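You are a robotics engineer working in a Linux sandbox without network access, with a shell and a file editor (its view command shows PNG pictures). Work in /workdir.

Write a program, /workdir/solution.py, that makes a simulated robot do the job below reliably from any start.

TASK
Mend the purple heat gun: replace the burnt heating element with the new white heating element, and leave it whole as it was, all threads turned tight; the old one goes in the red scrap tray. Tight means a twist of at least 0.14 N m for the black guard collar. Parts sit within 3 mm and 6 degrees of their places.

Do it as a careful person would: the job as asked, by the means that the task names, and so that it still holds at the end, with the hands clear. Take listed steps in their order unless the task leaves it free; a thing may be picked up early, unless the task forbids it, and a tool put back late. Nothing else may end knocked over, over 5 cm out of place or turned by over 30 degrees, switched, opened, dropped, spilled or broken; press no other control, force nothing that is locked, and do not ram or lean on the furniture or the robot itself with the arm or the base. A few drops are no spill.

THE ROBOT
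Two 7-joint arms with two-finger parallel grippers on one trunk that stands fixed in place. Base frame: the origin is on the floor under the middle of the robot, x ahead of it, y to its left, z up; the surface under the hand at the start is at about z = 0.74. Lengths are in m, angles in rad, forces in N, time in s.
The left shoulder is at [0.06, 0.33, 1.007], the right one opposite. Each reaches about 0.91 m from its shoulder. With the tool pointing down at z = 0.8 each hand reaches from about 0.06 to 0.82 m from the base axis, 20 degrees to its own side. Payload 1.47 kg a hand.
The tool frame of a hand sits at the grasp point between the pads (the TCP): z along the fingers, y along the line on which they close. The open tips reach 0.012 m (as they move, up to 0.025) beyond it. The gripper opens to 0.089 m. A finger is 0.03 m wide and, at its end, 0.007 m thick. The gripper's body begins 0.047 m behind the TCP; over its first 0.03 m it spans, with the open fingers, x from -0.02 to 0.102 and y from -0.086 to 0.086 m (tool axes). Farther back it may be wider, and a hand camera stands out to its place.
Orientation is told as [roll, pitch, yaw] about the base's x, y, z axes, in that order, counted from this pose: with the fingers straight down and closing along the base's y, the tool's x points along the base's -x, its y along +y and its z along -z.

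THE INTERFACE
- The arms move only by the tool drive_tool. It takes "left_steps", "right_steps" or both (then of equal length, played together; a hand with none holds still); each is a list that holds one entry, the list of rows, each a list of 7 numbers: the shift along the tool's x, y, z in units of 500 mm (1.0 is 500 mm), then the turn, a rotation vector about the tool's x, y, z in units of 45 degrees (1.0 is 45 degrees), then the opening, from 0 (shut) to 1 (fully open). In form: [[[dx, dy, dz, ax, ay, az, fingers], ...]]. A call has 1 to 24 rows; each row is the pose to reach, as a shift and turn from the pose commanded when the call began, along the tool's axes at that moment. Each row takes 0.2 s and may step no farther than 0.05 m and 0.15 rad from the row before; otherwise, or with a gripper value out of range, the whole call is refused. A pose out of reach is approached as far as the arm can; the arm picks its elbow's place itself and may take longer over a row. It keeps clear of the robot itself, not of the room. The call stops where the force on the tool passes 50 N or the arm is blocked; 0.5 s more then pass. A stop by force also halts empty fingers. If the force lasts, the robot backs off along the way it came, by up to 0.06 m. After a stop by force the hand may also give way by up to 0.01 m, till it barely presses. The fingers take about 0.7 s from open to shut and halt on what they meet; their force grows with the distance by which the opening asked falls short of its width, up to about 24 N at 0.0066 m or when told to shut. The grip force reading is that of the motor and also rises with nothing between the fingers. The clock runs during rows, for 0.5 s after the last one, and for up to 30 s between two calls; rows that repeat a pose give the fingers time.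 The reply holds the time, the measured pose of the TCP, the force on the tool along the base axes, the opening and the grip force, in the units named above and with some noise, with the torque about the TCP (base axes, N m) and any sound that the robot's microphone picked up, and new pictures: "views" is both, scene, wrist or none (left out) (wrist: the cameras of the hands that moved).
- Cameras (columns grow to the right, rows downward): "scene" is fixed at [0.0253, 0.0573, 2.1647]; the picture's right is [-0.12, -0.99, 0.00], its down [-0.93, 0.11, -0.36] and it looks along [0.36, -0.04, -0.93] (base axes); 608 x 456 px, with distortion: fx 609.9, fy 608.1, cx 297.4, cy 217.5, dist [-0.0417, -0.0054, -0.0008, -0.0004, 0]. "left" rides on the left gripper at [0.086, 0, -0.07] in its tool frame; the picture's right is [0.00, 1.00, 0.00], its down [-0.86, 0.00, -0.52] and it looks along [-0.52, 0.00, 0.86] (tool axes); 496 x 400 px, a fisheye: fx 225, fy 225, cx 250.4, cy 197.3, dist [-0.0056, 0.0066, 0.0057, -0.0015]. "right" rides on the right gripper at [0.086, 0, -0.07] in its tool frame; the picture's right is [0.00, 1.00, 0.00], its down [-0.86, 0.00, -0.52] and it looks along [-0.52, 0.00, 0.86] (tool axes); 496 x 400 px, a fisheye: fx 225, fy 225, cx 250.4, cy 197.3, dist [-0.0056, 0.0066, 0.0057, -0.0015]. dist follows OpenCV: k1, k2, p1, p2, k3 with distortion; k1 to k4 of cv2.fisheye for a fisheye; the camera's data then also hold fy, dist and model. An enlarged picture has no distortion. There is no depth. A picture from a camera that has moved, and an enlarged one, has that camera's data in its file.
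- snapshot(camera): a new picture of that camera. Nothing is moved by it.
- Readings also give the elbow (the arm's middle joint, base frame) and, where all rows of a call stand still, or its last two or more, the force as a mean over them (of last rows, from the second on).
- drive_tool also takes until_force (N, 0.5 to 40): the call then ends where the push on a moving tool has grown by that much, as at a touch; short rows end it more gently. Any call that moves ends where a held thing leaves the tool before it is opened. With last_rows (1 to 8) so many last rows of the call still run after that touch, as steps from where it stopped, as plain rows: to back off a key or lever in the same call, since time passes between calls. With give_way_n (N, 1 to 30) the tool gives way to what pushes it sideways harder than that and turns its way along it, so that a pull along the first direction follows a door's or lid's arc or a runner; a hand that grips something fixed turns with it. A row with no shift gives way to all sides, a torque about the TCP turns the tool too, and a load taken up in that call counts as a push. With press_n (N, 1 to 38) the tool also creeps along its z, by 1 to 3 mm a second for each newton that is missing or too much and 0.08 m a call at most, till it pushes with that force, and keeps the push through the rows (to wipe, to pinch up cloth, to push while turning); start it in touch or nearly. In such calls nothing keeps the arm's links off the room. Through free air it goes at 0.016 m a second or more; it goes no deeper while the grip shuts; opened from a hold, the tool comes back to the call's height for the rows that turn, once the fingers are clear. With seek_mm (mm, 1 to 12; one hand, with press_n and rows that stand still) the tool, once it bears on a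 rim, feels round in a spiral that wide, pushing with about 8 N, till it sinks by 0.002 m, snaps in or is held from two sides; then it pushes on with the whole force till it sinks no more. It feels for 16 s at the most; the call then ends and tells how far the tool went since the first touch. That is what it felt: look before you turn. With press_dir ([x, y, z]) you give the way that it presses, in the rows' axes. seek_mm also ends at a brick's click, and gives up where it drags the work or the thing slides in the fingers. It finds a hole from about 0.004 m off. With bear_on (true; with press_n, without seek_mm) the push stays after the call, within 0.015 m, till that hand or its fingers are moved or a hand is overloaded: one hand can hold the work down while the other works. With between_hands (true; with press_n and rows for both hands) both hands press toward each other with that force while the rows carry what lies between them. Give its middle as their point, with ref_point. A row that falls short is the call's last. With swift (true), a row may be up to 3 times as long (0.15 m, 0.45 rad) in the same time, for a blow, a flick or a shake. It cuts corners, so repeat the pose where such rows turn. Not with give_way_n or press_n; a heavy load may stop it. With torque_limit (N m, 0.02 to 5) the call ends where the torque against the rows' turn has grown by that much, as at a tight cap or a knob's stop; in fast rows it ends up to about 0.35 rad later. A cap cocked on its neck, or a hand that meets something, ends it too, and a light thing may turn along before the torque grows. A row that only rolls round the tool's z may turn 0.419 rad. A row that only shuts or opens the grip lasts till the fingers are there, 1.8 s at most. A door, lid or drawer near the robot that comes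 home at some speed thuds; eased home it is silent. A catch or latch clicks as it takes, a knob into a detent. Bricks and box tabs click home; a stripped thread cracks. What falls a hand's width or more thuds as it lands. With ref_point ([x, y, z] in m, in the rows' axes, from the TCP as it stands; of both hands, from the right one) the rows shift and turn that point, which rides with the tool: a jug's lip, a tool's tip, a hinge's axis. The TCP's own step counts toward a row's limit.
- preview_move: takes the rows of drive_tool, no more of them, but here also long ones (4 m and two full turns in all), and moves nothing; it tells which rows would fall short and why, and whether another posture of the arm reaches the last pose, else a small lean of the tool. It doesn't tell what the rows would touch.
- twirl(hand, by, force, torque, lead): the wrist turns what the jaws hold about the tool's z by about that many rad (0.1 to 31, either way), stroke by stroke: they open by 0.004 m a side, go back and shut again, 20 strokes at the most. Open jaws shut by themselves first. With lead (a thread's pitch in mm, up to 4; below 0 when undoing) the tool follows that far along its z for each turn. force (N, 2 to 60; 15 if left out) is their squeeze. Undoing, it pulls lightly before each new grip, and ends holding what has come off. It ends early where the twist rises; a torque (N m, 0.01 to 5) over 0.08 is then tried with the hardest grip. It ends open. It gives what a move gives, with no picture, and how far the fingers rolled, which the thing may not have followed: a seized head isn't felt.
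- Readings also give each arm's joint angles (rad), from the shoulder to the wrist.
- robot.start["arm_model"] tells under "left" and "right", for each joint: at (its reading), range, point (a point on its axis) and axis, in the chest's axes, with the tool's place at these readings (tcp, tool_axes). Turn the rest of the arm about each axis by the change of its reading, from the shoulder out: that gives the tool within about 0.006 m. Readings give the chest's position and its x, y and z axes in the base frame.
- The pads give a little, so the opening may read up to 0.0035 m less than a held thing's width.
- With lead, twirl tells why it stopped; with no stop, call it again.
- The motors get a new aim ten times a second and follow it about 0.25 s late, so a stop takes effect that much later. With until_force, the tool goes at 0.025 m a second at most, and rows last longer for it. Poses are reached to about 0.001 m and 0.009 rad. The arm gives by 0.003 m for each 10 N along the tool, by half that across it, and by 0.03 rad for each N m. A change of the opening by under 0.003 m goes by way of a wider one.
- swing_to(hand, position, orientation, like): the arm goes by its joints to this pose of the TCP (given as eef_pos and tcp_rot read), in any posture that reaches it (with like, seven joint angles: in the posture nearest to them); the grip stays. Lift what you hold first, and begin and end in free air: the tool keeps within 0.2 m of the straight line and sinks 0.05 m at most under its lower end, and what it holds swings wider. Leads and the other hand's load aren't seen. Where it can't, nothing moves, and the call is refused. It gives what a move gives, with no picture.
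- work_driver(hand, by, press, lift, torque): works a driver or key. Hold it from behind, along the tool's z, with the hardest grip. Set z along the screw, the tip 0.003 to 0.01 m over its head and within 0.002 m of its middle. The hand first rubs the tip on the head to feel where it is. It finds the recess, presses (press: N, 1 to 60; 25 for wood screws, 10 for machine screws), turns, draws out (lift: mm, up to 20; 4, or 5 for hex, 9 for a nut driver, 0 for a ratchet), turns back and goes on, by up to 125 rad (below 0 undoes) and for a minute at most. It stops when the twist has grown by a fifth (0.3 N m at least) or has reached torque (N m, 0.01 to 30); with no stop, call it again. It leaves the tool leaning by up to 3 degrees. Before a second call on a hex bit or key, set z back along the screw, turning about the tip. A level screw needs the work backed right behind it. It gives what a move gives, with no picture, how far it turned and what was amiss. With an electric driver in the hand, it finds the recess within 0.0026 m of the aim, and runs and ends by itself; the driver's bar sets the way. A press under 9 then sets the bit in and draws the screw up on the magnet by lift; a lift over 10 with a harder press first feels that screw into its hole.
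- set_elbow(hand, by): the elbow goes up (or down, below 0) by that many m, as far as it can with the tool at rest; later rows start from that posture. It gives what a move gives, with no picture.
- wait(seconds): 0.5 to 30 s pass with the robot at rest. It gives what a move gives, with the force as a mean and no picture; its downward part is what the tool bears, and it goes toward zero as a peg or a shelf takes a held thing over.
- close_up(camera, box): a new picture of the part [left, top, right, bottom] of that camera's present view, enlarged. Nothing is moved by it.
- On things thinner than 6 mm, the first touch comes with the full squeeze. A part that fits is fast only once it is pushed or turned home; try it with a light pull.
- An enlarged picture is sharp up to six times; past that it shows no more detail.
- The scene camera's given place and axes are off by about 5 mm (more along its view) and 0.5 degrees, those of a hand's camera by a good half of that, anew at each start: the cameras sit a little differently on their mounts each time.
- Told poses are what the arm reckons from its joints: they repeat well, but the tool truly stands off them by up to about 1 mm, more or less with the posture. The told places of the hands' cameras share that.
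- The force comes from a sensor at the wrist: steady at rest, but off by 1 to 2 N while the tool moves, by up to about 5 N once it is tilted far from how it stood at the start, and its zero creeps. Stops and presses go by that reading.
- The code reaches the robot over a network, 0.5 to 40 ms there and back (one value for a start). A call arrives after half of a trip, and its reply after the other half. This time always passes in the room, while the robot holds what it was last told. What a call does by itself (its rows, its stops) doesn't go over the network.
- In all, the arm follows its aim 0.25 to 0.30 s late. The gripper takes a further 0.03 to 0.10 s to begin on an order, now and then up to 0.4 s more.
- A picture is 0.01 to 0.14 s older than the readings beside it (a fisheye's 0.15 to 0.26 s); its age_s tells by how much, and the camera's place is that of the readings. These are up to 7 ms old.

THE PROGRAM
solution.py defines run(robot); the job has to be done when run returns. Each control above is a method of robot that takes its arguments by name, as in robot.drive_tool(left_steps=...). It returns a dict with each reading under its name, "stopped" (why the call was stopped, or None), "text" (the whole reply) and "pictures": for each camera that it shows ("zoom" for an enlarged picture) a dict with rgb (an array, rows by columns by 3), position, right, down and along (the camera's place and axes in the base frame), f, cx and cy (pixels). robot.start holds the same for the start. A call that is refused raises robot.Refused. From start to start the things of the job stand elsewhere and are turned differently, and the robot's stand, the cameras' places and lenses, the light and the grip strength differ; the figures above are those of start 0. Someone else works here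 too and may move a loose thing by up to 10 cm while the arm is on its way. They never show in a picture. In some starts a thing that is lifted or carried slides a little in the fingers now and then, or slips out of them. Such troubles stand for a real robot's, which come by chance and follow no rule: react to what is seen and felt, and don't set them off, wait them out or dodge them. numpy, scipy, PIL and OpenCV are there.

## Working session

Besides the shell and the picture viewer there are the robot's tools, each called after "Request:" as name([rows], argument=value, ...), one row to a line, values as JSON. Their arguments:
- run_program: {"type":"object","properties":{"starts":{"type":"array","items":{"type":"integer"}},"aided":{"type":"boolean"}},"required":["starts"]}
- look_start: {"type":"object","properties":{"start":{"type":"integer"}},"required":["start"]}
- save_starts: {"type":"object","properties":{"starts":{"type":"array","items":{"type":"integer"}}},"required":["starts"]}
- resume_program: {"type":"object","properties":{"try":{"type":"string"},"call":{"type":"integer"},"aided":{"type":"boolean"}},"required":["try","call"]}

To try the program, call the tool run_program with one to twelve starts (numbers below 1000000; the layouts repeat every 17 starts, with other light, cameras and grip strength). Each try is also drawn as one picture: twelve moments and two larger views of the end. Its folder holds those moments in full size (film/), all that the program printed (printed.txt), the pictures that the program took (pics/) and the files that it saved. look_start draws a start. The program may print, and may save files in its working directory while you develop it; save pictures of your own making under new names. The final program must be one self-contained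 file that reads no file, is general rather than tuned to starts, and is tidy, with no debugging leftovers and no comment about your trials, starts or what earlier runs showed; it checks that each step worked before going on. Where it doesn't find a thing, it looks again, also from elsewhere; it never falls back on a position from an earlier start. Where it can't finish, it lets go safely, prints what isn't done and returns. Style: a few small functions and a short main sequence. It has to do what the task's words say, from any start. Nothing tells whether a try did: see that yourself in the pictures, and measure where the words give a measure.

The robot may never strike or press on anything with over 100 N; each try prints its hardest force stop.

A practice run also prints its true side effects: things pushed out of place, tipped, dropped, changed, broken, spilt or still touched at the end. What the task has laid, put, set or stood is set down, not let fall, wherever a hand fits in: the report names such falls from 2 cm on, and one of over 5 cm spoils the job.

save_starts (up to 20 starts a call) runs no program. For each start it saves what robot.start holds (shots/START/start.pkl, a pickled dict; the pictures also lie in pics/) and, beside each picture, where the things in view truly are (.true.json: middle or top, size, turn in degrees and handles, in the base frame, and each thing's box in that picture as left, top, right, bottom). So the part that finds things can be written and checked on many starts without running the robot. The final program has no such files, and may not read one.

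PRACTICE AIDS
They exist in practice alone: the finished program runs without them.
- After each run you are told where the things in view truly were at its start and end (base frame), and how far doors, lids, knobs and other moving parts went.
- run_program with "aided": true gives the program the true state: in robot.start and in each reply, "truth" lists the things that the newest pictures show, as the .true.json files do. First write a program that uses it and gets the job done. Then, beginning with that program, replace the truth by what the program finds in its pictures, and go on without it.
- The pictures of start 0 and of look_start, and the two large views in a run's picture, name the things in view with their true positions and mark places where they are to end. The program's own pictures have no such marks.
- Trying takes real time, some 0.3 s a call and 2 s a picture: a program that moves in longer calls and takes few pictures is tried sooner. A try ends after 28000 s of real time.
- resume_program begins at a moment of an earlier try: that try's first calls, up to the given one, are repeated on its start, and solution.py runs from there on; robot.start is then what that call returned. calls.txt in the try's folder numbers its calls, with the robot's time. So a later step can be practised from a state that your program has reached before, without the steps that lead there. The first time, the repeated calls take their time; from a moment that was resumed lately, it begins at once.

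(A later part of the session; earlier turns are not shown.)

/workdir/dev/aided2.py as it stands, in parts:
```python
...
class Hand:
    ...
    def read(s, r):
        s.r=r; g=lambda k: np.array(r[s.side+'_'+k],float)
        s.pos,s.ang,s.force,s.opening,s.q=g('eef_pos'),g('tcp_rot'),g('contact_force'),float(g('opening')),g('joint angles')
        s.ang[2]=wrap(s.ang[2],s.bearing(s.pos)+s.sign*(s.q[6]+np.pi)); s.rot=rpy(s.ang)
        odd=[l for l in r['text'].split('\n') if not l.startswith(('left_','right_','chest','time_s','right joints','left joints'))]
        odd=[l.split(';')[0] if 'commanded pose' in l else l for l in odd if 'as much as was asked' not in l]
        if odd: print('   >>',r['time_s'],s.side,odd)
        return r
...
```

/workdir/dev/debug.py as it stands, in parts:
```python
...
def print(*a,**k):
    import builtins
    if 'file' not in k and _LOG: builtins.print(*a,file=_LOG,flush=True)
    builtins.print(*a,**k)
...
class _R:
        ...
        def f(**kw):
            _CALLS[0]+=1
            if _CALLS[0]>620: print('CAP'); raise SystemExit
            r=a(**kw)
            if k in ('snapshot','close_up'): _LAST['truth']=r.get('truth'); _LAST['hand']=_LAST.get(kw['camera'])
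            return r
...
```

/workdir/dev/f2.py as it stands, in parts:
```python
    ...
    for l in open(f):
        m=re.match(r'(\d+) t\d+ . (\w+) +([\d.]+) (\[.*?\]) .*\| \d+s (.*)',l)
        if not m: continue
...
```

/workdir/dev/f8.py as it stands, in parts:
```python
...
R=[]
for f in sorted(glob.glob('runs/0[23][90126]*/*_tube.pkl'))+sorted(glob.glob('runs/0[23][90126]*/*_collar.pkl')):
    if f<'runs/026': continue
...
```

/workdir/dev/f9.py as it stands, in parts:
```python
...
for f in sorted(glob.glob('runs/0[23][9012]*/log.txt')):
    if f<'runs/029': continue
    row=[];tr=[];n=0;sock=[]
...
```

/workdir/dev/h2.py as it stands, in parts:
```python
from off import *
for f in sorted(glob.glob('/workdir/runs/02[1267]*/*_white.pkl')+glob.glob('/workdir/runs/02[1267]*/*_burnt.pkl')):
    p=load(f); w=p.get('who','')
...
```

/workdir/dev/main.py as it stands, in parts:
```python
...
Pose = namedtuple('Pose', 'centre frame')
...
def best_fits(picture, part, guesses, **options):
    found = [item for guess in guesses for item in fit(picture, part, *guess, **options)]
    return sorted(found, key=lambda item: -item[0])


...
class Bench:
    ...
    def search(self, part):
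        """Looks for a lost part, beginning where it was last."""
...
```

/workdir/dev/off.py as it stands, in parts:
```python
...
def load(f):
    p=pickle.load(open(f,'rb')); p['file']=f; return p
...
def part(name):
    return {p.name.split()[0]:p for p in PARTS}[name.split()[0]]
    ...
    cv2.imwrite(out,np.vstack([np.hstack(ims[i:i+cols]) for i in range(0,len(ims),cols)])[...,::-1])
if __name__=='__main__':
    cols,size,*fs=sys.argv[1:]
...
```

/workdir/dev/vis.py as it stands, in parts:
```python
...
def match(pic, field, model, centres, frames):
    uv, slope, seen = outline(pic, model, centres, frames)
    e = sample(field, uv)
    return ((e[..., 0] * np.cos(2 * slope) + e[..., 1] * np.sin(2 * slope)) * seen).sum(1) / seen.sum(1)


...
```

```bash
cd /workdir; cat dev/g1.py; for f in runs/0{29,30,31,32,33}*/log.txt; do echo "$(echo $f | cut -c6-16) $(awk '/step 6/,/step 7/' $f | grep -E "touch .*sink|pop" | sed -E 's/.*touch (True|False) . \[(.*), (.*), (.*)\] open.*/\4/; s/.*pop.*/POP/' | head -12 | tr '\n' ' ') | $(awk '/step 6/,/step 7/' $f | grep 'tube .*measure_hold<insert' | head -2 | tail -1 | sed -E 's/.* d\[.*\] (\[.*\]) err (\[.*\]) tilt ([0-9]+).*/err \2 tilt \3/') | $(awk '/step 6/,/step 7/' $f | grep 'white .*sight<put_on' | head -1 | sed -E 's/.* err (\[.*\]) tilt ([0-9]+).*/gun err \1/')"; done
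```

```text
from off import *
import off, pickle, json, glob
class H:
    def __init__(s,side): s.side=side; s.sign=1 if side=='left' else -1; s.shoulder=np.array([0.06,0.33*s.sign,1.007]); s.pos=np.zeros(3); s.angles=np.zeros(3); s.part=None
    yaw_at=M.Hand.yaw_at; resting_pose=M.Hand.resting_pose
    def set_down(s,spot):
        pos,a=s.resting_pose(spot); s.part.pose=s.part.resting(spot,frame_of(a)@s.hold.frame); print('      set',s.part.name,s.side,spot.round(3),np.round(a,2)); s.part=None
def bench(gun):
    b=off._B(); b.left,b.right=H('left'),H('right'); b.hands=b.left,b.right
    b.gun=np.array(gun); b.handle=np.array([0,-1.,0]); b.tray=b.gun+[-0.01,-0.295,0]; b.fitter=b.nearest(b.gun)
    for p in (b.collar,b.tube,b.old): p.pose=b.seated(p)
    return b
def take(b,p):
    g=b.best_grip(p); h=g.hand; F=frame_of(g.angles); h.part=p; h.hold=Pose((p.pose.centre-g.pos)@F,F.T@p.pose.frame)
    print('      take',p.name,h.side,g.pos.round(3),np.round(g.angles,2),'room %.4f'%b.room(p,g.pos,g.angles),'hold %.3f'%((g.pos-p.pose.centre)@p.pose.frame[:,2])); return h
for n in range(17):
    T={}
    for f in glob.glob(f'/workdir/shots/{n}/pics/*.true.json'):
        d=json.load(open(f)); L=d if isinstance(d,list) else d.get('things',d)
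        for t in L: T.setdefault(t['name'],t)
    b=bench(T['steel nozzle tube']['centre'])
    if 'white heating element' not in T: print(n,'no white'); continue
    w=T['white heating element']; yaw=np.radians(w['yaw']-90)
    b.new.pose=Pose(np.array(w['centre']),frame_of([0,np.pi/2,yaw]))
    c=b.gun+[-0.01,0.21,0]; t=np.arange(-0.034,0.035,0.002)
    b.clutter=[(c[0]+x,c[1]+y,0.001,0.758) for x in t for y in t]
    print(n,b.gun,w['centre'],w['yaw'])
    t0=time.time()
    if b.best_grip(b.new).angles[1]!=OVER: b.put_aside(take(b,b.new))
    h=b.fitter; h.part=b.collar; h.hold=Pose(np.array([0,0,-0.021]),np.eye(3)); b.put_aside(h)
    b.put_aside(take(b,b.tube)); take(b,b.new); print('      %.1fs'%(time.time()-t0))
029_start14 0.9197 POP 0.9195 0.9158 POP 0.9275 0.9168 0.9185 0.9152  | err [ 0.5 -0.3 -0.1] tilt 0 | gun err [-0.5 -0.1 -0.5]
029_start33 0.9198 0.9158  | err [ 1.9 -0.4 -0.7] tilt 0 | gun err [ 0.4 -0.3 -0.5]
029_start35 0.9194 0.9154  | err [ 0.2 -0.1  0.7] tilt 0 | gun err [ 0.1  0.1 -0.5]
029_start8/ 0.9162  | err [0.3 0.8 0.4] tilt 0 | gun err [ 0.3  0.9 -0.5]
030_start44 0.916  | err [0.7 0.8 0.2] tilt 0 | gun err [-1.1 -0.1 -0.5]
030_start46 0.9156  | err [-0.9  0.1  0.4] tilt 0 | gun err [-1.2  0.2 -0.5]
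030_start49 0.9198 0.9161  | err [0.2 0.4 0.7] tilt 0 | gun err [-0.4  0.4 -0.5]
030_start51 0.9166  | err [-1.5  1.8  0.5] tilt 0 | gun err [-1.3  2.3 -0.5]
030_start54 0.9164  | err [-0.   0.4 -0.1] tilt 1 | gun err [-1.9  0.1 -0.5]
030_start57 0.9187 0.915  | err [ 2.4 -0.1  0.2] tilt 0 | gun err [ 0.5  0.3 -0.5]
031_start60 0.9159  | err [0.5 0.4 0.7] tilt 1 | gun err [ 0.2 -0.3 -0.5]
031_start61 0.9213 0.9207 0.9173  | err [0.1 0.3 1.1] tilt 0 | gun err [-0.4 -0.6 -0.5]
031_start62 0.916  | err [ 1.5 -1.1  0.6] tilt 1 | gun err [ 0.3 -0.9 -0.5]
031_start63 0.9161  | err [-1.2  0.2  0.1] tilt 0 | gun err [-1.3  0.3 -0.5]
031_start64 0.92 0.916  | err [-0.4  0.5  0.3] tilt 0 | gun err [-0.8  0.8 -0.5]
031_start65  |  | 
031_start66 0.9163  | err [0.3 0.2 0.4] tilt 0 | gun err [-0.3 -0.1 -0.5]
031_start67 0.9155  | err [ 0.8 -1.7  0.2] tilt 0 | gun err [ 0.5 -1.8 -0.5]
031_start69 0.9157  | err [1.  0.7 0.2] tilt 1 | gun err [ 0.1  1.4 -0.5]
031_start70 0.916  | err [0.4 0.6 0. ] tilt 0 | gun err [-0.1  0.2 -0.5]
031_start72 0.9162  | err [ 0.1  1.  -0.3] tilt 1 | gun err [ 0.2  0.8 -0.5]
031_start73 0.9193 0.9155  | err [-1.   1.4  0.1] tilt 1 | gun err [-2.   1.4 -0.5]
032_start65 0.9164  | err [-0.5 -1.3  0.2] tilt 0 | gun err [-1.3 -1.2 -0.5]
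032_start74 0.9162  | err [-0.1  0.7 -0.1] tilt 1 | gun err [-0.2  1.5 -0.5]
032_start75 0.9153  | err [-0.6  0.   0.3] tilt 0 | gun err [-0.8 -0.1 -0.5]
032_start76 0.919 0.9167  | err [0.5 0.2 0.6] tilt 1 | gun err [ 0.6 -0.7 -0.5]
032_start77 0.9198 0.9164  | err [-0.4 -1.1  0.6] tilt 0 | gun err [-1.6 -1.3 -0.5]
032_start78 0.92 0.9167  | err [ 0.6 -0.4  0.7] tilt 0 | gun err [-0.1 -0.  -0.5]
033_start79 0.9206 0.9169  | err [ 2.3 -1.   0.2] tilt 0 | gun err [ 0.6 -0.9 -0.5]
033_start80 0.9201 POP 0.9205 0.9198 0.9199 0.9163 POP 0.916 0.9166  | err [ 1.4 -0.3  0.6] tilt 1 | gun err [ 0.9  0.3 -0.5]
033_start81 0.9151  | err [ 2.  -0.3  0.3] tilt 1 | gun err [ 1.7 -0.5 -0.5]
033_start82 0.9166  | err [0.2 0.6 0.7] tilt 0 | gun err [-0.9  1.  -0.5]
033_start83 0.9204 0.9204 0.9164  | err [0.9 0.  0.5] tilt 1 | gun err [ 0.2  0.2 -0.5]
033_start84  |  | 
033_start85 0.9195 0.9155  | err [-0.7 -0.6  0. ] tilt 0 | gun err [-1.2 -0.3 -0.5]
033_start86 0.9197 0.9164  | err [ 0.7 -0.4  0.6] tilt 0 | gun err [-0.2 -0.3 -0.5]
033_start87  |  | gun err [-0.6  0.6 -0.5]
033_start88 0.9166  | err [-0.6  0.5 -0. ] tilt 0 | gun err [-1.2  0.3 -0.5]
033_start89 0.9162  | err [ 0.3 -1.1  0.5] tilt 0 | gun err [-0.  -1.3 -0.5]
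033_start90 0.9199 POP 0.9198 0.916 POP 0.9153 0.9152  | err [ 0.9  1.  -0.6] tilt 0 | gun err [-1.3  1.2 -0.5]
```

```bash
cd /workdir; cat > dev/f10.py <<'P'
from off import *
import re
from multiprocessing import Pool
def job(f):
    L=open(f).read().split('== step 6')
    if len(L)<2: return
    L=L[1].split('\n'); w=t=aim=last=None; n=0
    for l in L:
        m=re.match(r'(\d+) t\d+ . (\w+) +([\d.]+) (\[.*?\]) .*\| \d+s (.*)',l)
        if m and m[2]=='white' and m[5].startswith('sight') and w is None: w=load(f.replace('log.txt',m[1]+'_white.pkl'))
        if m and m[2]=='tube' and m[5].startswith('sight') and t is None: t=load(f.replace('log.txt',m[1]+'_tube.pkl'))
        if 'aim' in l and aim is None: aim=np.array(eval(re.search(r'\[.*?\]',l)[0]))
        if 'touch' in l and '>>' not in l and t is None: last=np.array(eval(re.search(r'\[.*?\]',l)[0])); n+=1
    if not w or not t or aim is None: return
    W=w['out'][0][1][0]; T=t['out'][0][1][0]
    g=Pose(*w['guesses'][0][0]); s,free=best_fits(w,part('white'),[(g,[8,8,4,0,0,0])])[0]
    return f[5:-8],n,((W-T)[:2]*1000).round(1),((free.centre-T)[:2]*1000).round(1),round((free.centre[2]-0.8895)*1000,1),round((T[2]-0.899)*1000,1),((last-aim)[:2]*1000).round(1)
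if __name__=='__main__':
    with Pool(2) as P: R=[r for r in P.map(job,[f for f in sorted(glob.glob('runs/0[23]*/log.txt')) if f>'runs/029']) if r]
    for r in R: print(*r)
    for k in (2,3,4,5,6): print(k,np.mean([r[k] for r in R],0),np.std([r[k] for r in R],0))
P
python dev/f10.py
```

```text
029_start14 3 [-1.1  0.1] [-1.7  0. ] 1.3 -0.3 [ 1.4 -0.2]
029_start33 2 [-1.4  1. ] [-2.  1.] 1.1 -0.7 [ 1.7 -0.5]
029_start35 2 [ 0.3 -0.5] [-0.7 -0.6] 1.9 0.2 [0.7 0.6]
029_start8 3 [-0.7 -0.2] [-1.7 -0.3] 2.2 -0.3 [0.4 0. ]
030_start44 1 [-0.1 -0.1] [-1.2 -0.3] 2.0 0.1 [0.6 0.3]
030_start46 1 [-0.  -0.2] [-0.2 -0.1] 0.3 0.1 [0.4 0.1]
030_start49 2 [-0.4  0.6] [-1.5  0.5] 2.1 0.1 [ 0.4 -0.3]
030_start51 1 [0.1 0.5] [-0.8  0.7] 1.8 0.6 [-0.1 -0.2]
030_start54 1 [-0.4 -0.1] [-1.3 -0.3] 1.9 -0.1 [ 0.3 -0.1]
030_start57 2 [-1.  -0.3] [-1.7 -0.3] 1.4 -0.4 [1.1 0.7]
031_start60 1 [-0.4  0.2] [-1.3  0.2] 1.9 0.8 [ 0.5 -0.3]
031_start61 3 [ 0.1 -0.1] [-0.8 -0.3] 2.0 -0.0 [0.2 0.2]
031_start62 1 [ 0.3 -0.6] [-0.7 -0.4] 1.9 -0.2 [ 0.3 -0.1]
031_start63 1 [0.2 0.3] [-0.7  0.4] 1.6 -0.1 [-0.2  0.3]
031_start64 2 [-0.6  0.5] [-1.4  0.6] 1.6 0.3 [ 1.1 -0.5]
031_start66 1 [ 0.2 -0.6] [-1.1 -0.6] 2.8 0.1 [0.  0.3]
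031_start67 1 [-0.9  0.2] [-0.9  0.2] 0.1 -0.3 [0.6 0. ]
031_start69 1 [-0.8  0.4] [-1.4  0.4] 1.1 -0.3 [ 0.6 -0.6]
031_start70 1 [-0.4 -0.6] [-1.3 -0.7] 1.8 0.0 [0.1 0.4]
031_start72 1 [-0.3 -0.1] [-1.1 -0. ] 1.5 -0.1 [ 0.6 -0.4]
031_start73 2 [-0.8 -0.4] [-1.6 -0.3] 1.6 -0.1 [1.1 0.1]
032_start65 1 [-0.1 -0.1] [-1.3 -0.3] 2.4 0.1 [ 0.4 -0.2]
032_start74 1 [ 0.1 -0.2] [-0.8 -0.2] 1.7 0.5 [-0.4 -0.4]
032_start75 1 [-0.2  0.5] [-1.2  0.6] 1.9 0.1 [ 0.  -0.4]
032_start76 4 [ 0.  -0.3] [-1.  -0.4] 2.1 0.2 [0.8 0.1]
032_start77 2 [0.1 0.5] [-0.9  0.4] 2.2 0.0 [ 0.5 -0.4]
032_start78 2 [0. 0.] [-1.1 -0.1] 2.2 0.1 [ 0.  -0.1]
033_start79 2 [-0.5  0. ] [-1.7  0.2] 2.3 0.2 [ 0.7 -0.3]
033_start80 5 [-0.9  0.1] [-2.   0.2] 2.1 0.1 [ 1.1 -0.3]
033_start81 1 [-0.4  0.1] [-1.2  0.2] 1.5 -0.7 [-0.3  0.3]
033_start82 1 [-0.5 -0.3] [-1.6 -0.5] 2.3 0.2 [0.1 0.2]
033_start83 3 [-0.3 -0.4] [-1.3 -0.5] 2.0 0.2 [0.4 0.1]
033_start85 2 [-0.6 -0.6] [-1.6 -0.5] 2.0 -0.8 [1.2 0.9]
033_start86 2 [-0.5  0.2] [-1.7  0.2] 2.3 0.3 [ 1.2 -0.3]
033_start88 1 [-0.4 -0.4] [-1.3 -0.6] 1.7 -0.3 [0.3 0.3]
033_start89 1 [ 0.1 -0.2] [-1.1 -0.1] 2.3 0.3 [0.  0.5]
033_start90 3 [-1.1  0.8] [-1.7  0.8] 1.2 -0.5 [ 1.5 -0.7]
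2 [-0.359 -0.008] [0.434 0.404]
3 [-1.259 -0.022] [0.398 0.439]
4 1.7864864864864862 0.533302896623593
5 -0.016216216216216214 0.34289192491143144
6 [ 0.522 -0.024] [0.513 0.375]
```

```bash
cd /workdir; ls; ls dev; wc -l dev/main.py; sed -n 1,400p dev/main.py
```

```text
__pycache__
dev
pics
runs
shots
solution.py
start0
a.png
aided.py
aided2.py
cal.pkl
debug.py
e1.py
e2.py
e3.py
e4.py
e5.py
f1.py
f10.py
f2.py
f3.py
f4.py
f5.py
f6.py
f7.py
f8.py
f9.py
g1.py
g2.py
h1.py
h2.py
k2.py
kin.py
lib0.py
m0.png
m1.png
m1.py
m2.png
main.py
main_v1.py
main_v10.py
main_v2.py
main_v3.py
main_v4.py
main_v5.py
main_v6.py
main_v7.py
main_v8.py
main_v9.py
mk.sh
mont.py
off.py
pecks.py
pm.py
re1.py
res.sh
s1.py
s2.py
s3.py
s4.py
s5.py
t1.py
t2.py
t3.py
t4.py
t5.py
t6.py
tv.py
util.py
vis.py
x_pull.py
x_pull2.py
x_pull3.py
x_sp.py
x_stop.py
x_tq.py
1118 dev/main.py
"""Mends the purple heat gun: collar and tube off, elements swapped, tube and collar back on.

Parts are found by fitting their outlines to enlarged pictures of the hand cameras. A pose is a
centre and a frame, whose z is the part's axis and whose y runs through an element's two pins.
A hand's frame is that of its roll, pitch and yaw: upright with the fingers down. A part is stood
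up or laid down by taking it at one of the pitches OVER and UNDER and putting it at the other.
"""
import re
from collections import namedtuple
from contextlib import contextmanager, nullcontext
from dataclasses import dataclass

import cv2
import numpy as np
from scipy.spatial.transform import Rotation

UP = np.array([0.0, 0.0, 1.0])
TOOL_AXES = np.diag([-1.0, 1.0, -1.0])
UPRIGHT = np.eye(3)
LYING = Rotation.from_euler('y', -90, degrees=True).as_matrix()
OVER, UNDER = np.radians([55, -35])     # pitches with the camera over and under the fingers
FULL_OPENING = 0.0888
TABLE = 0.74
SOCKET_TOP = TABLE + 0.130
CLEAR = TABLE + 0.272                   # at this height even a part that has slid clears the gun
REACH = 0.668                           # how far from its shoulder a hand gets at that height
HIGH = TABLE + 0.36                     # a hand at this height may swing freely
BARREL = 0.061                          # the width of the gun's body
THREAD = 0.006                          # how far the collar is screwed down
CELL = 0.002
GRID = np.mgrid[0.1:0.9:CELL, -0.7:0.7:CELL, :1][..., 0].transpose(1, 2, 0)

Pose = namedtuple('Pose', 'centre frame')
Grip = namedtuple('Grip', 'merit hand pos angles')


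class Trouble(Exception):
    """A step did not work out."""


def heading(angle):
    return np.array([np.cos(angle), np.sin(angle), 0.0])


def bearing(vector):
    return np.arctan2(vector[1], vector[0])


def wrap(angle, middle=0.0):
    return (angle - middle + np.pi) % (2 * np.pi) - np.pi + middle


def slope(rise, run):
    """The angle of a line, whichever way round it is taken."""
    return wrap(2 * np.arctan2(rise, run)) / 2


def frame_of(angles):
    return Rotation.from_euler('xyz', angles).as_matrix()


def at_height(point, z):
    return np.array([point[0], point[1], z])


def apart(a, b):
    return np.linalg.norm((a - b)[:2])


def alike(angles, others, within):
    return abs(wrap(np.subtract(angles, others))).max() < within


def with_axis(frame, axis):
    """The frame, turned the shortest way till its z lies along an axis."""
    return Rotation.align_vectors([axis], [frame[:, 2]])[0].as_matrix() @ frame


def stance(frame):
    """1 for an upright part, 0 for a lying one and -1 for one that is upside down."""
    return int(np.sign(frame[2, 2]) * (abs(frame[2, 2]) > 0.7))


# ---------------------------------------------------------------- the parts

def arc(radius, height, start=-2.0, end=2.0, count=40, y=0.0, face=0):
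    """Points of a circle round the axis (mm), in quarter turns from the side facing the camera.
    With face 1 or -1 they show only from above or from below."""
    return [(y, radius, height, start + (k + 0.5) / count * (end - start), 0, face)
            for k in range(count)]


def flanks(radius, low, high, count, y=0.0):
    """Points of a cylinder's two contour lines (mm)."""
    return [(y, radius, h, side, 1, 0) for side in (-1, 1) for h in np.linspace(low, high, count)]


def pin(y):
    return (flanks(1.75, -28.5, -22.5, 5, y) + arc(1.75, -19.3, -0.7, 0.7, 5, y, -1)
            + arc(0.6, -30.5, -0.6, 0.6, 6, y, 1) + arc(0.7, -30.5, 1.4, 2.6, 6, y, -1))


def outline(*pieces):
    return np.array(sum(pieces, [])) * [1e-3, 1e-3, 1e-3, 1, 1, 1]


ELEMENT_EDGES = outline(
    *[arc(13, 4 * ring + h, -0.65, 0.65, 6) for ring in range(8) for h in (-7.25, -6.05)],
    pin(-6.5), pin(6.5), flanks(13, -18.5, 27, 12),
    arc(13, -19.3, -0.9, 0.9, 12), arc(13, -19.3, 1.1, 2.9, 8, face=-1),
    arc(11.4, 30.8, -0.9, 0.9, 10), arc(11.4, 30.8, 1.1, 2.9, 12, face=1))
TUBE_EDGES = outline(
    arc(15, 33, count=48, face=1), arc(16.5, 33, -1, 1, 16), arc(16.5, 33, 1, 3, 16, face=1),
    flanks(16.5, -12, 28, 8), arc(20.5, -31, -1, 1, 12),
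    arc(20.5, -33, 1, 3, 16, face=-1), arc(15, -33, count=24, face=-1))
COLLAR_EDGES = outline(
    arc(26.6, -15, -0.9, 0.9, 24), arc(25.5, -3.5, -0.8, 0.8, 10), flanks(26.1, -13, 9, 5),
    arc(25.9, 10.8, 0.9, 1.5, 8, face=1), arc(25.9, 10.8, -1.5, -0.9, 8, face=1),
    arc(22, 15, -1, 1, 8), arc(22, 15, 1.5, 2.5, 10, face=1),
    arc(16.9, 15, -1, 1, 24, face=1), arc(16.9, 15, 1, 3, 8, face=1),
    arc(26.6, -15, 1, 3, 24, face=-1), arc(21, -15, count=24, face=-1))
SOCKET_EDGES = outline(
    arc(14.3, 0, count=48), arc(14.2, -3, -0.9, 0.9, 20), arc(20.6, -3.8, 1, 3, 24),
    arc(2, 0, count=16, y=-6.5), arc(2, 0, count=16, y=6.5))


@dataclass(eq=False)
class Part:
    """A round part: its looks, its measures, and where it was last known to be."""
    name: str
    edges: np.ndarray
    width: float
    length: float
    seat: float                 # height of its centre in the whole gun
    hold: float = 0.0           # it is held so far above its centre
    pinned: bool = False
    least: float = 0.9          # the least score of a true fit
    cover: float = 0.0          # the least share of its outline that shows when it is searched for
    blur: float = 0.15          # how far its edges are from true circles (mm)
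    shades: tuple = (0, 9)      # its brightness as a share of the table's
    pose: Pose = None
    lost: bool = False

    def resting(self, point, frame):
        """The part's pose when it rests on a point, turned as a frame is."""
        x, y, z = frame[:, 2]
        return Pose(point + (abs(z) * self.length + np.hypot(x, y) * self.width) / 2 * UP, frame)

    def on_table(self, point, reach, way):
        """The guess and the span for the part in a stance, within a reach (mm) of a point."""
        point = at_height(point, TABLE + 0.002)
        if way:
            return self.resting(point, np.diag([1, way, way])), [reach, reach, 4, 0, 0, 0]
        spin = 95 if self.pinned and reach < 20 else 0
        return self.resting(point, LYING), [4, reach, reach, 185, 5, spin]


# ---------------------------------------------------------------- seeing

def project(picture, points):
    v = (points - picture['position']) @ picture['axes'].T
    if picture.get('model') == 'fisheye':
        radius = np.hypot(v[..., 0], v[..., 1]) + 1e-9
        gain = np.arctan2(radius, v[..., 2]) / radius
    else:
        gain = 1 / np.maximum(v[..., 2], 1e-3)
    return picture['f'] * gain[..., None] * v[..., :2] + [picture['cx'], picture['cy']]


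def sample(image, pixels):
    return cv2.remap(image, pixels.astype(np.float32), None, cv2.INTER_LINEAR)


def edge_field(picture, blur):
    """Cosine and sine of twice the direction of the edges, weighted by their local prominence."""
    image = cv2.GaussianBlur(picture['rgb'].astype(np.float32), (0, 0), 0.9)
    gradient = cv2.Scharr(image, -1, 1, 0) + 1j * cv2.Scharr(image, -1, 0, 1)
    twice, power = -(gradient ** 2).sum(2), (abs(gradient) ** 2).sum(2)
    around = cv2.GaussianBlur(power, (0, 0), 1.3 * blur + 1.5) + 6 * np.median(power) + 1
    weight = picture.get('mask', 1) / around
    return cv2.GaussianBlur(np.dstack([twice.real, twice.imag]), (0, 0), blur) * weight[..., None]


def background(picture):
    """The table's colour in a wide picture."""
    return np.percentile(picture['rgb'], 80, axis=(0, 1))


def masked(picture, part, table_colour):
    """The picture with a mask that keeps only what is grey and about as bright as the part."""
    shade = cv2.GaussianBlur(picture['rgb'].astype(np.float32), (0, 0), 1) / table_colour
    low, high = shade.min(2), shade.max(2)
    mask = (low > 0.75 * high - 0.02) & (low >= part.shades[0]) & (high < part.shades[1])
    spread = cv2.erode if part.shades[0] else cv2.dilate
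    return dict(picture, mask=spread(mask.astype(np.uint8), np.ones((7, 7), np.uint8)))


def drawn(picture, edges, centres, frames):
    """Where an outline's points show for each pose, their directions, and which of them show."""
    y, radius, height, quarters, lengthwise, face = edges.T
    eye = np.einsum('nji,nj->in', frames, picture['position'] - centres)[..., None]
    graze = np.arccos(np.minimum(1, radius / np.hypot(eye[0], eye[1] - y)))
    angle = np.arctan2(eye[1] - y, eye[0]) + quarters * np.where(lengthwise, graze, np.pi / 2)
    cos, sin = np.cos(angle), np.sin(angle)
    points = np.stack([radius * cos, y + radius * sin, height + 0 * cos], -1)
    along = np.stack([(lengthwise - 1) * sin, (1 - lengthwise) * cos, lengthwise + 0 * cos], -1)
    here, next_to = (project(picture, centres[:, None] + p @ frames.transpose(0, 2, 1))
                     for p in (points, points + 1e-4 * along))
    step = next_to - here
    shows = face * (eye[2] - height) >= 0.2 * abs(face) * np.hypot(eye[0], eye[1])
    return here, np.arctan2(step[..., 1], step[..., 0]), shows


def agreement(picture, field, edges, centres, frames, cap=np.inf):
    pixels, direction, shows = drawn(picture, edges, centres, frames)
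    found = sample(field, pixels)
    agrees = found[..., 0] * np.cos(2 * direction) + found[..., 1] * np.sin(2 * direction)
    return (np.minimum(agrees, cap) * shows).sum(1) / shows.sum(1)


def trust(picture, part, centres, frames):
    """Below 1 for an element seen nearly end-on, as its rings then all fit on any one edge."""
    eye = picture['position'] - centres
    sine = np.linalg.norm(np.cross(eye, frames[..., 2]), axis=1) / np.linalg.norm(eye, axis=1)
    return np.minimum(1, sine / 0.38) if part.pinned else 1


def fit(picture, part, guess, span, mesh=2.5, starts=3):
    """Likely poses of a part, as (score, pose), refined from the best of a grid. Span is how far
    it may be from the guess along the guess's x, y, z (mm) and round them (degrees)."""
    unit = np.array([1e-3] * 3 + [np.pi / 180] * 3)
    span, step = span * unit, np.array([mesh] * 3 + [3 * mesh] * 2 + [30]) * unit
    pixels_per_mm = picture['f'] / np.linalg.norm(guess.centre - picture['position']) / 1000
    fields = [edge_field(picture, max(0.7, blur * pixels_per_mm))
              for blur in np.geomspace(0.4 * mesh, part.blur, 4)]

    def poses(q):
        return (guess.centre + q[:, :3] @ guess.frame.T,
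                guess.frame @ Rotation.from_euler('XYZ', q[:, 3:]).as_matrix())

    def scores(q, field, edges):
        tried = poses(q)
        return agreement(picture, field, edges, *tried) * trust(picture, part, *tried)

    def ranked(q, field, edges):
        batches = np.array_split(q, len(q) // 2000 + 1)
        return q[np.argsort(-np.concatenate([scores(b, field, edges) for b in batches]))]

    ticks = [np.arange(-(s // d), s // d + 1) * d for s, d in zip(span, step)]
    grid = ranked(np.stack(np.meshgrid(*ticks), -1).reshape(-1, 6), fields[0], part.edges[::5])
    random, found = np.random.default_rng(0), []
    while len(grid) and len(found) < starts:
        q, spread = grid[0], np.diag(np.minimum(span, step)) ** 2
        grid = grid[(abs(grid - q) > np.maximum(1.5 * step, span / 6)).any(1)]
        for level in range(16):
            tries = np.clip(random.multivariate_normal(q, spread, 300), -span, span)
            best = ranked(tries, fields[level // 4], part.edges)[:30]
            q, spread = best.mean(0), 0.3 * spread + 1.2 * np.cov(best.T)
        centres, frames = poses(q[None])
        found.append((scores(q[None], fields[-1], part.edges)[0], Pose(centres[0], frames[0])))
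    return found


def best_fits(picture, part, guesses, **options):
    found = [item for guess in guesses for item in fit(picture, part, *guess, **options)]
    return sorted(found, key=lambda item: -item[0])


def is_plausible(picture, part, centre, frame, table_colour):
    """Whether an element shows white if it is the new one and dark if it is the burnt one, and
    whether another part's fit rests on most of its outline rather than on one strong edge."""
    if part.pinned:
        spots = centre + np.mgrid[-5:6, -5:6, :1][..., 0].transpose(1, 2, 0) / 1000
        shade = np.median(sample(picture['rgb'], project(picture, spots)) / table_colour)
        return (shade > 0.62) == (part.shades[1] > 1)
    field = edge_field(picture, 0.7)
    return agreement(picture, field, part.edges, centre[None], frame[None], cap=1)[0] > part.cover


def is_purple(red, green, blue):
    return (blue > 1.35 * green + 5) & (red > 1.1 * green)


def is_red(red, green, blue):
    return (red > 2.2 * green + 10) & (red > 2.2 * blue + 10) & (green < 1.35 * blue + 5)


def is_vivid(*channels):
    return np.min(channels, 0) < 0.76 * np.max(channels, 0) - 8


def cells(picture, coloured, z):
    """Which cells of the GRID show in a colour, seen on the plane at height z."""
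    colours = sample(cv2.GaussianBlur(picture['rgb'], (0, 0), 1), project(picture, GRID + z * UP))
    return coloured(*colours.astype(float).transpose(2, 0, 1))


def patch(picture, coloured, z):
    """Area and middle of the largest patch of a colour, seen on the plane at height z."""
    mask = cells(picture, coloured, z)
    count, labels = cv2.connectedComponents(cv2.dilate(mask.astype(np.uint8), None, iterations=4))
    if count < 2:
        return 0.0, None
    inside = GRID[(labels == np.bincount(labels[mask]).argmax()) & mask]
    middle = cv2.minAreaRect(inside[:, :2].astype(np.float32))[0]
    return len(inside) * CELL ** 2, at_height(middle, z)


def low_things(picture, table_colour):
    """The coloured things that stand on the table, as thin posts (x, y, radius, top)."""
    picture, top = dict(picture, rgb=picture['rgb'] * 160.0 / table_colour), TABLE + 0.018
    covered = cells(picture, is_vivid, TABLE + 0.002) & cells(picture, is_vivid, top - 0.002)
    return [(x, y, CELL / 2, top) for x, y, _ in GRID[covered]]


# ---------------------------------------------------------------- one hand

def clearance(pos, angles, opening, posts):
    """How far a gripper, taken as spheres (x, y, z, radius), keeps off upright posts."""
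    finger = [(x, 0.004, -0.018, 0.004) for x in (-0.011, -0.004, 0.004, 0.011)]
    finger += [(0, 0.003, 0.002, 0.012), (0, 0.012, 0.024, 0.016), (0, 0.02, 0.055, 0.024)]
    spheres = [(x, side * (opening / 2 + y), z, r) for x, y, z, r in finger for side in (-1, 1)]
    spheres += [(0, y, z, 0.04) for y in (-0.02, 0.02) for z in (0.085, 0.13, 0.175)]
    spheres, posts = np.array(spheres + [(-0.08, 0, 0.08, 0.035)]), np.array(posts)
    centres = (pos + spheres[:, :3] @ frame_of(angles).T)[:, None]
    beside = np.linalg.norm(centres[..., :2] - posts[:, :2], axis=2) - posts[:, 2]
    return (np.maximum(beside, centres[..., 2] - posts[:, 3]) - spheres[:, 3:]).min()


class Hand:
    """An arm with its gripper and its camera."""

    def __init__(self, robot, side, sounds):
        self.robot, self.side = robot, side
        self.sounds = sounds        # the snaps and pops of the socket that were heard so far
        self.sign = 1 if side == 'left' else -1
        self.shoulder = np.array([0.06, 0.33 * self.sign, 1.007])
        self.part = None            # what it holds
        self.hold = None            # the pose of that in the hand's frame
        self.spins = []             # how that seemed to be turned round its axis at each look
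        self.picture = None         # the last one in which it looked for a part
        self.camera_error = np.zeros(6)
        self.note(robot.wait(seconds=0.5))
        self.grip = self.opening
        self.mount = self.snapshot()
        self.mount['position'] = (self.mount['position'] - self.pos) @ self.frame
        self.mount['axes'] = self.mount['axes'] @ self.frame

    def note(self, reply):
        """Takes in a reply, checks the hold, and returns why the call was stopped."""
        self.pos, self.angles, self.joints = (
            np.array(reply[f'{self.side}_{key}'], float)
            for key in ('eef_pos', 'tcp_rot', 'joint angles'))
        self.opening = reply[f'{self.side}_opening']
        self.angles[2] = wrap(self.angles[2], self.yaw_at(self.pos, self.joints[6] + np.pi))
        self.frame = frame_of(self.angles)
        self.load = -reply[f'{self.side}_contact_force'][2]
        self.sounds += re.findall(r'\b(?:snap|pop)\b', reply['text'])
        if self.part:
            self.part.pose = Pose(self.pos + self.frame @ self.hold.centre,
                                  self.frame @ self.hold.frame)
            if self.opening < self.part.width - 0.006:
                part, self.part = self.part, None
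                raise lose(part, 'slipped out of the fingers')
        return reply['stopped'] or ''

    def latched(self):
        return self.sounds[-1:] == ['snap']

    def yaw_at(self, point, turned=0.6):
        """The yaw at a point, turned so far from where the camera is toward the shoulder."""
        return bearing(point - self.shoulder) + self.sign * turned

    def unwound(self, yaw, point):
        """The yaw, counted so that the last joint gets there without passing its stop."""
        if abs(wrap(yaw - self.angles[2])) < 0.3:
            return wrap(yaw, self.angles[2])
        return wrap(yaw, self.yaw_at(point, np.pi - 0.35))

    def drawn_in(self, point, reach, z):
        """The point at height z, drawn in to within a reach of the shoulder."""
        share = min(1, reach / apart(point, self.shoulder))
        return at_height(self.shoulder + share * (point - self.shoulder), z)

    def drive(self, poses, **options):
        """Goes through poses (position, angles), and returns whether until_force ended that."""
        rows = [self.row(*pose) for pose in poses]
        stopped = self.note(self.robot.drive_tool(**{f'{self.side}_steps': [rows]}, **options))
        if stopped and 'until_force' not in options:
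            raise Trouble(f'the {self.side} hand was stopped: {stopped}')
        return bool(stopped)

    def go(self, pos=None, angles=None, step=0.03, rest=1, **options):
        """Moves in a straight line, and returns whether until_force ended the move."""
        pos = self.pos if pos is None else pos
        angles = np.array(self.angles if angles is None else angles, float)
        angles[2] = self.unwound(angles[2], pos)
        for _ in range(5):
            shift, turn = pos - self.pos, angles - self.angles
            count = int(max(np.linalg.norm(shift) / step, np.linalg.norm(turn) / 0.12)) + 1
```

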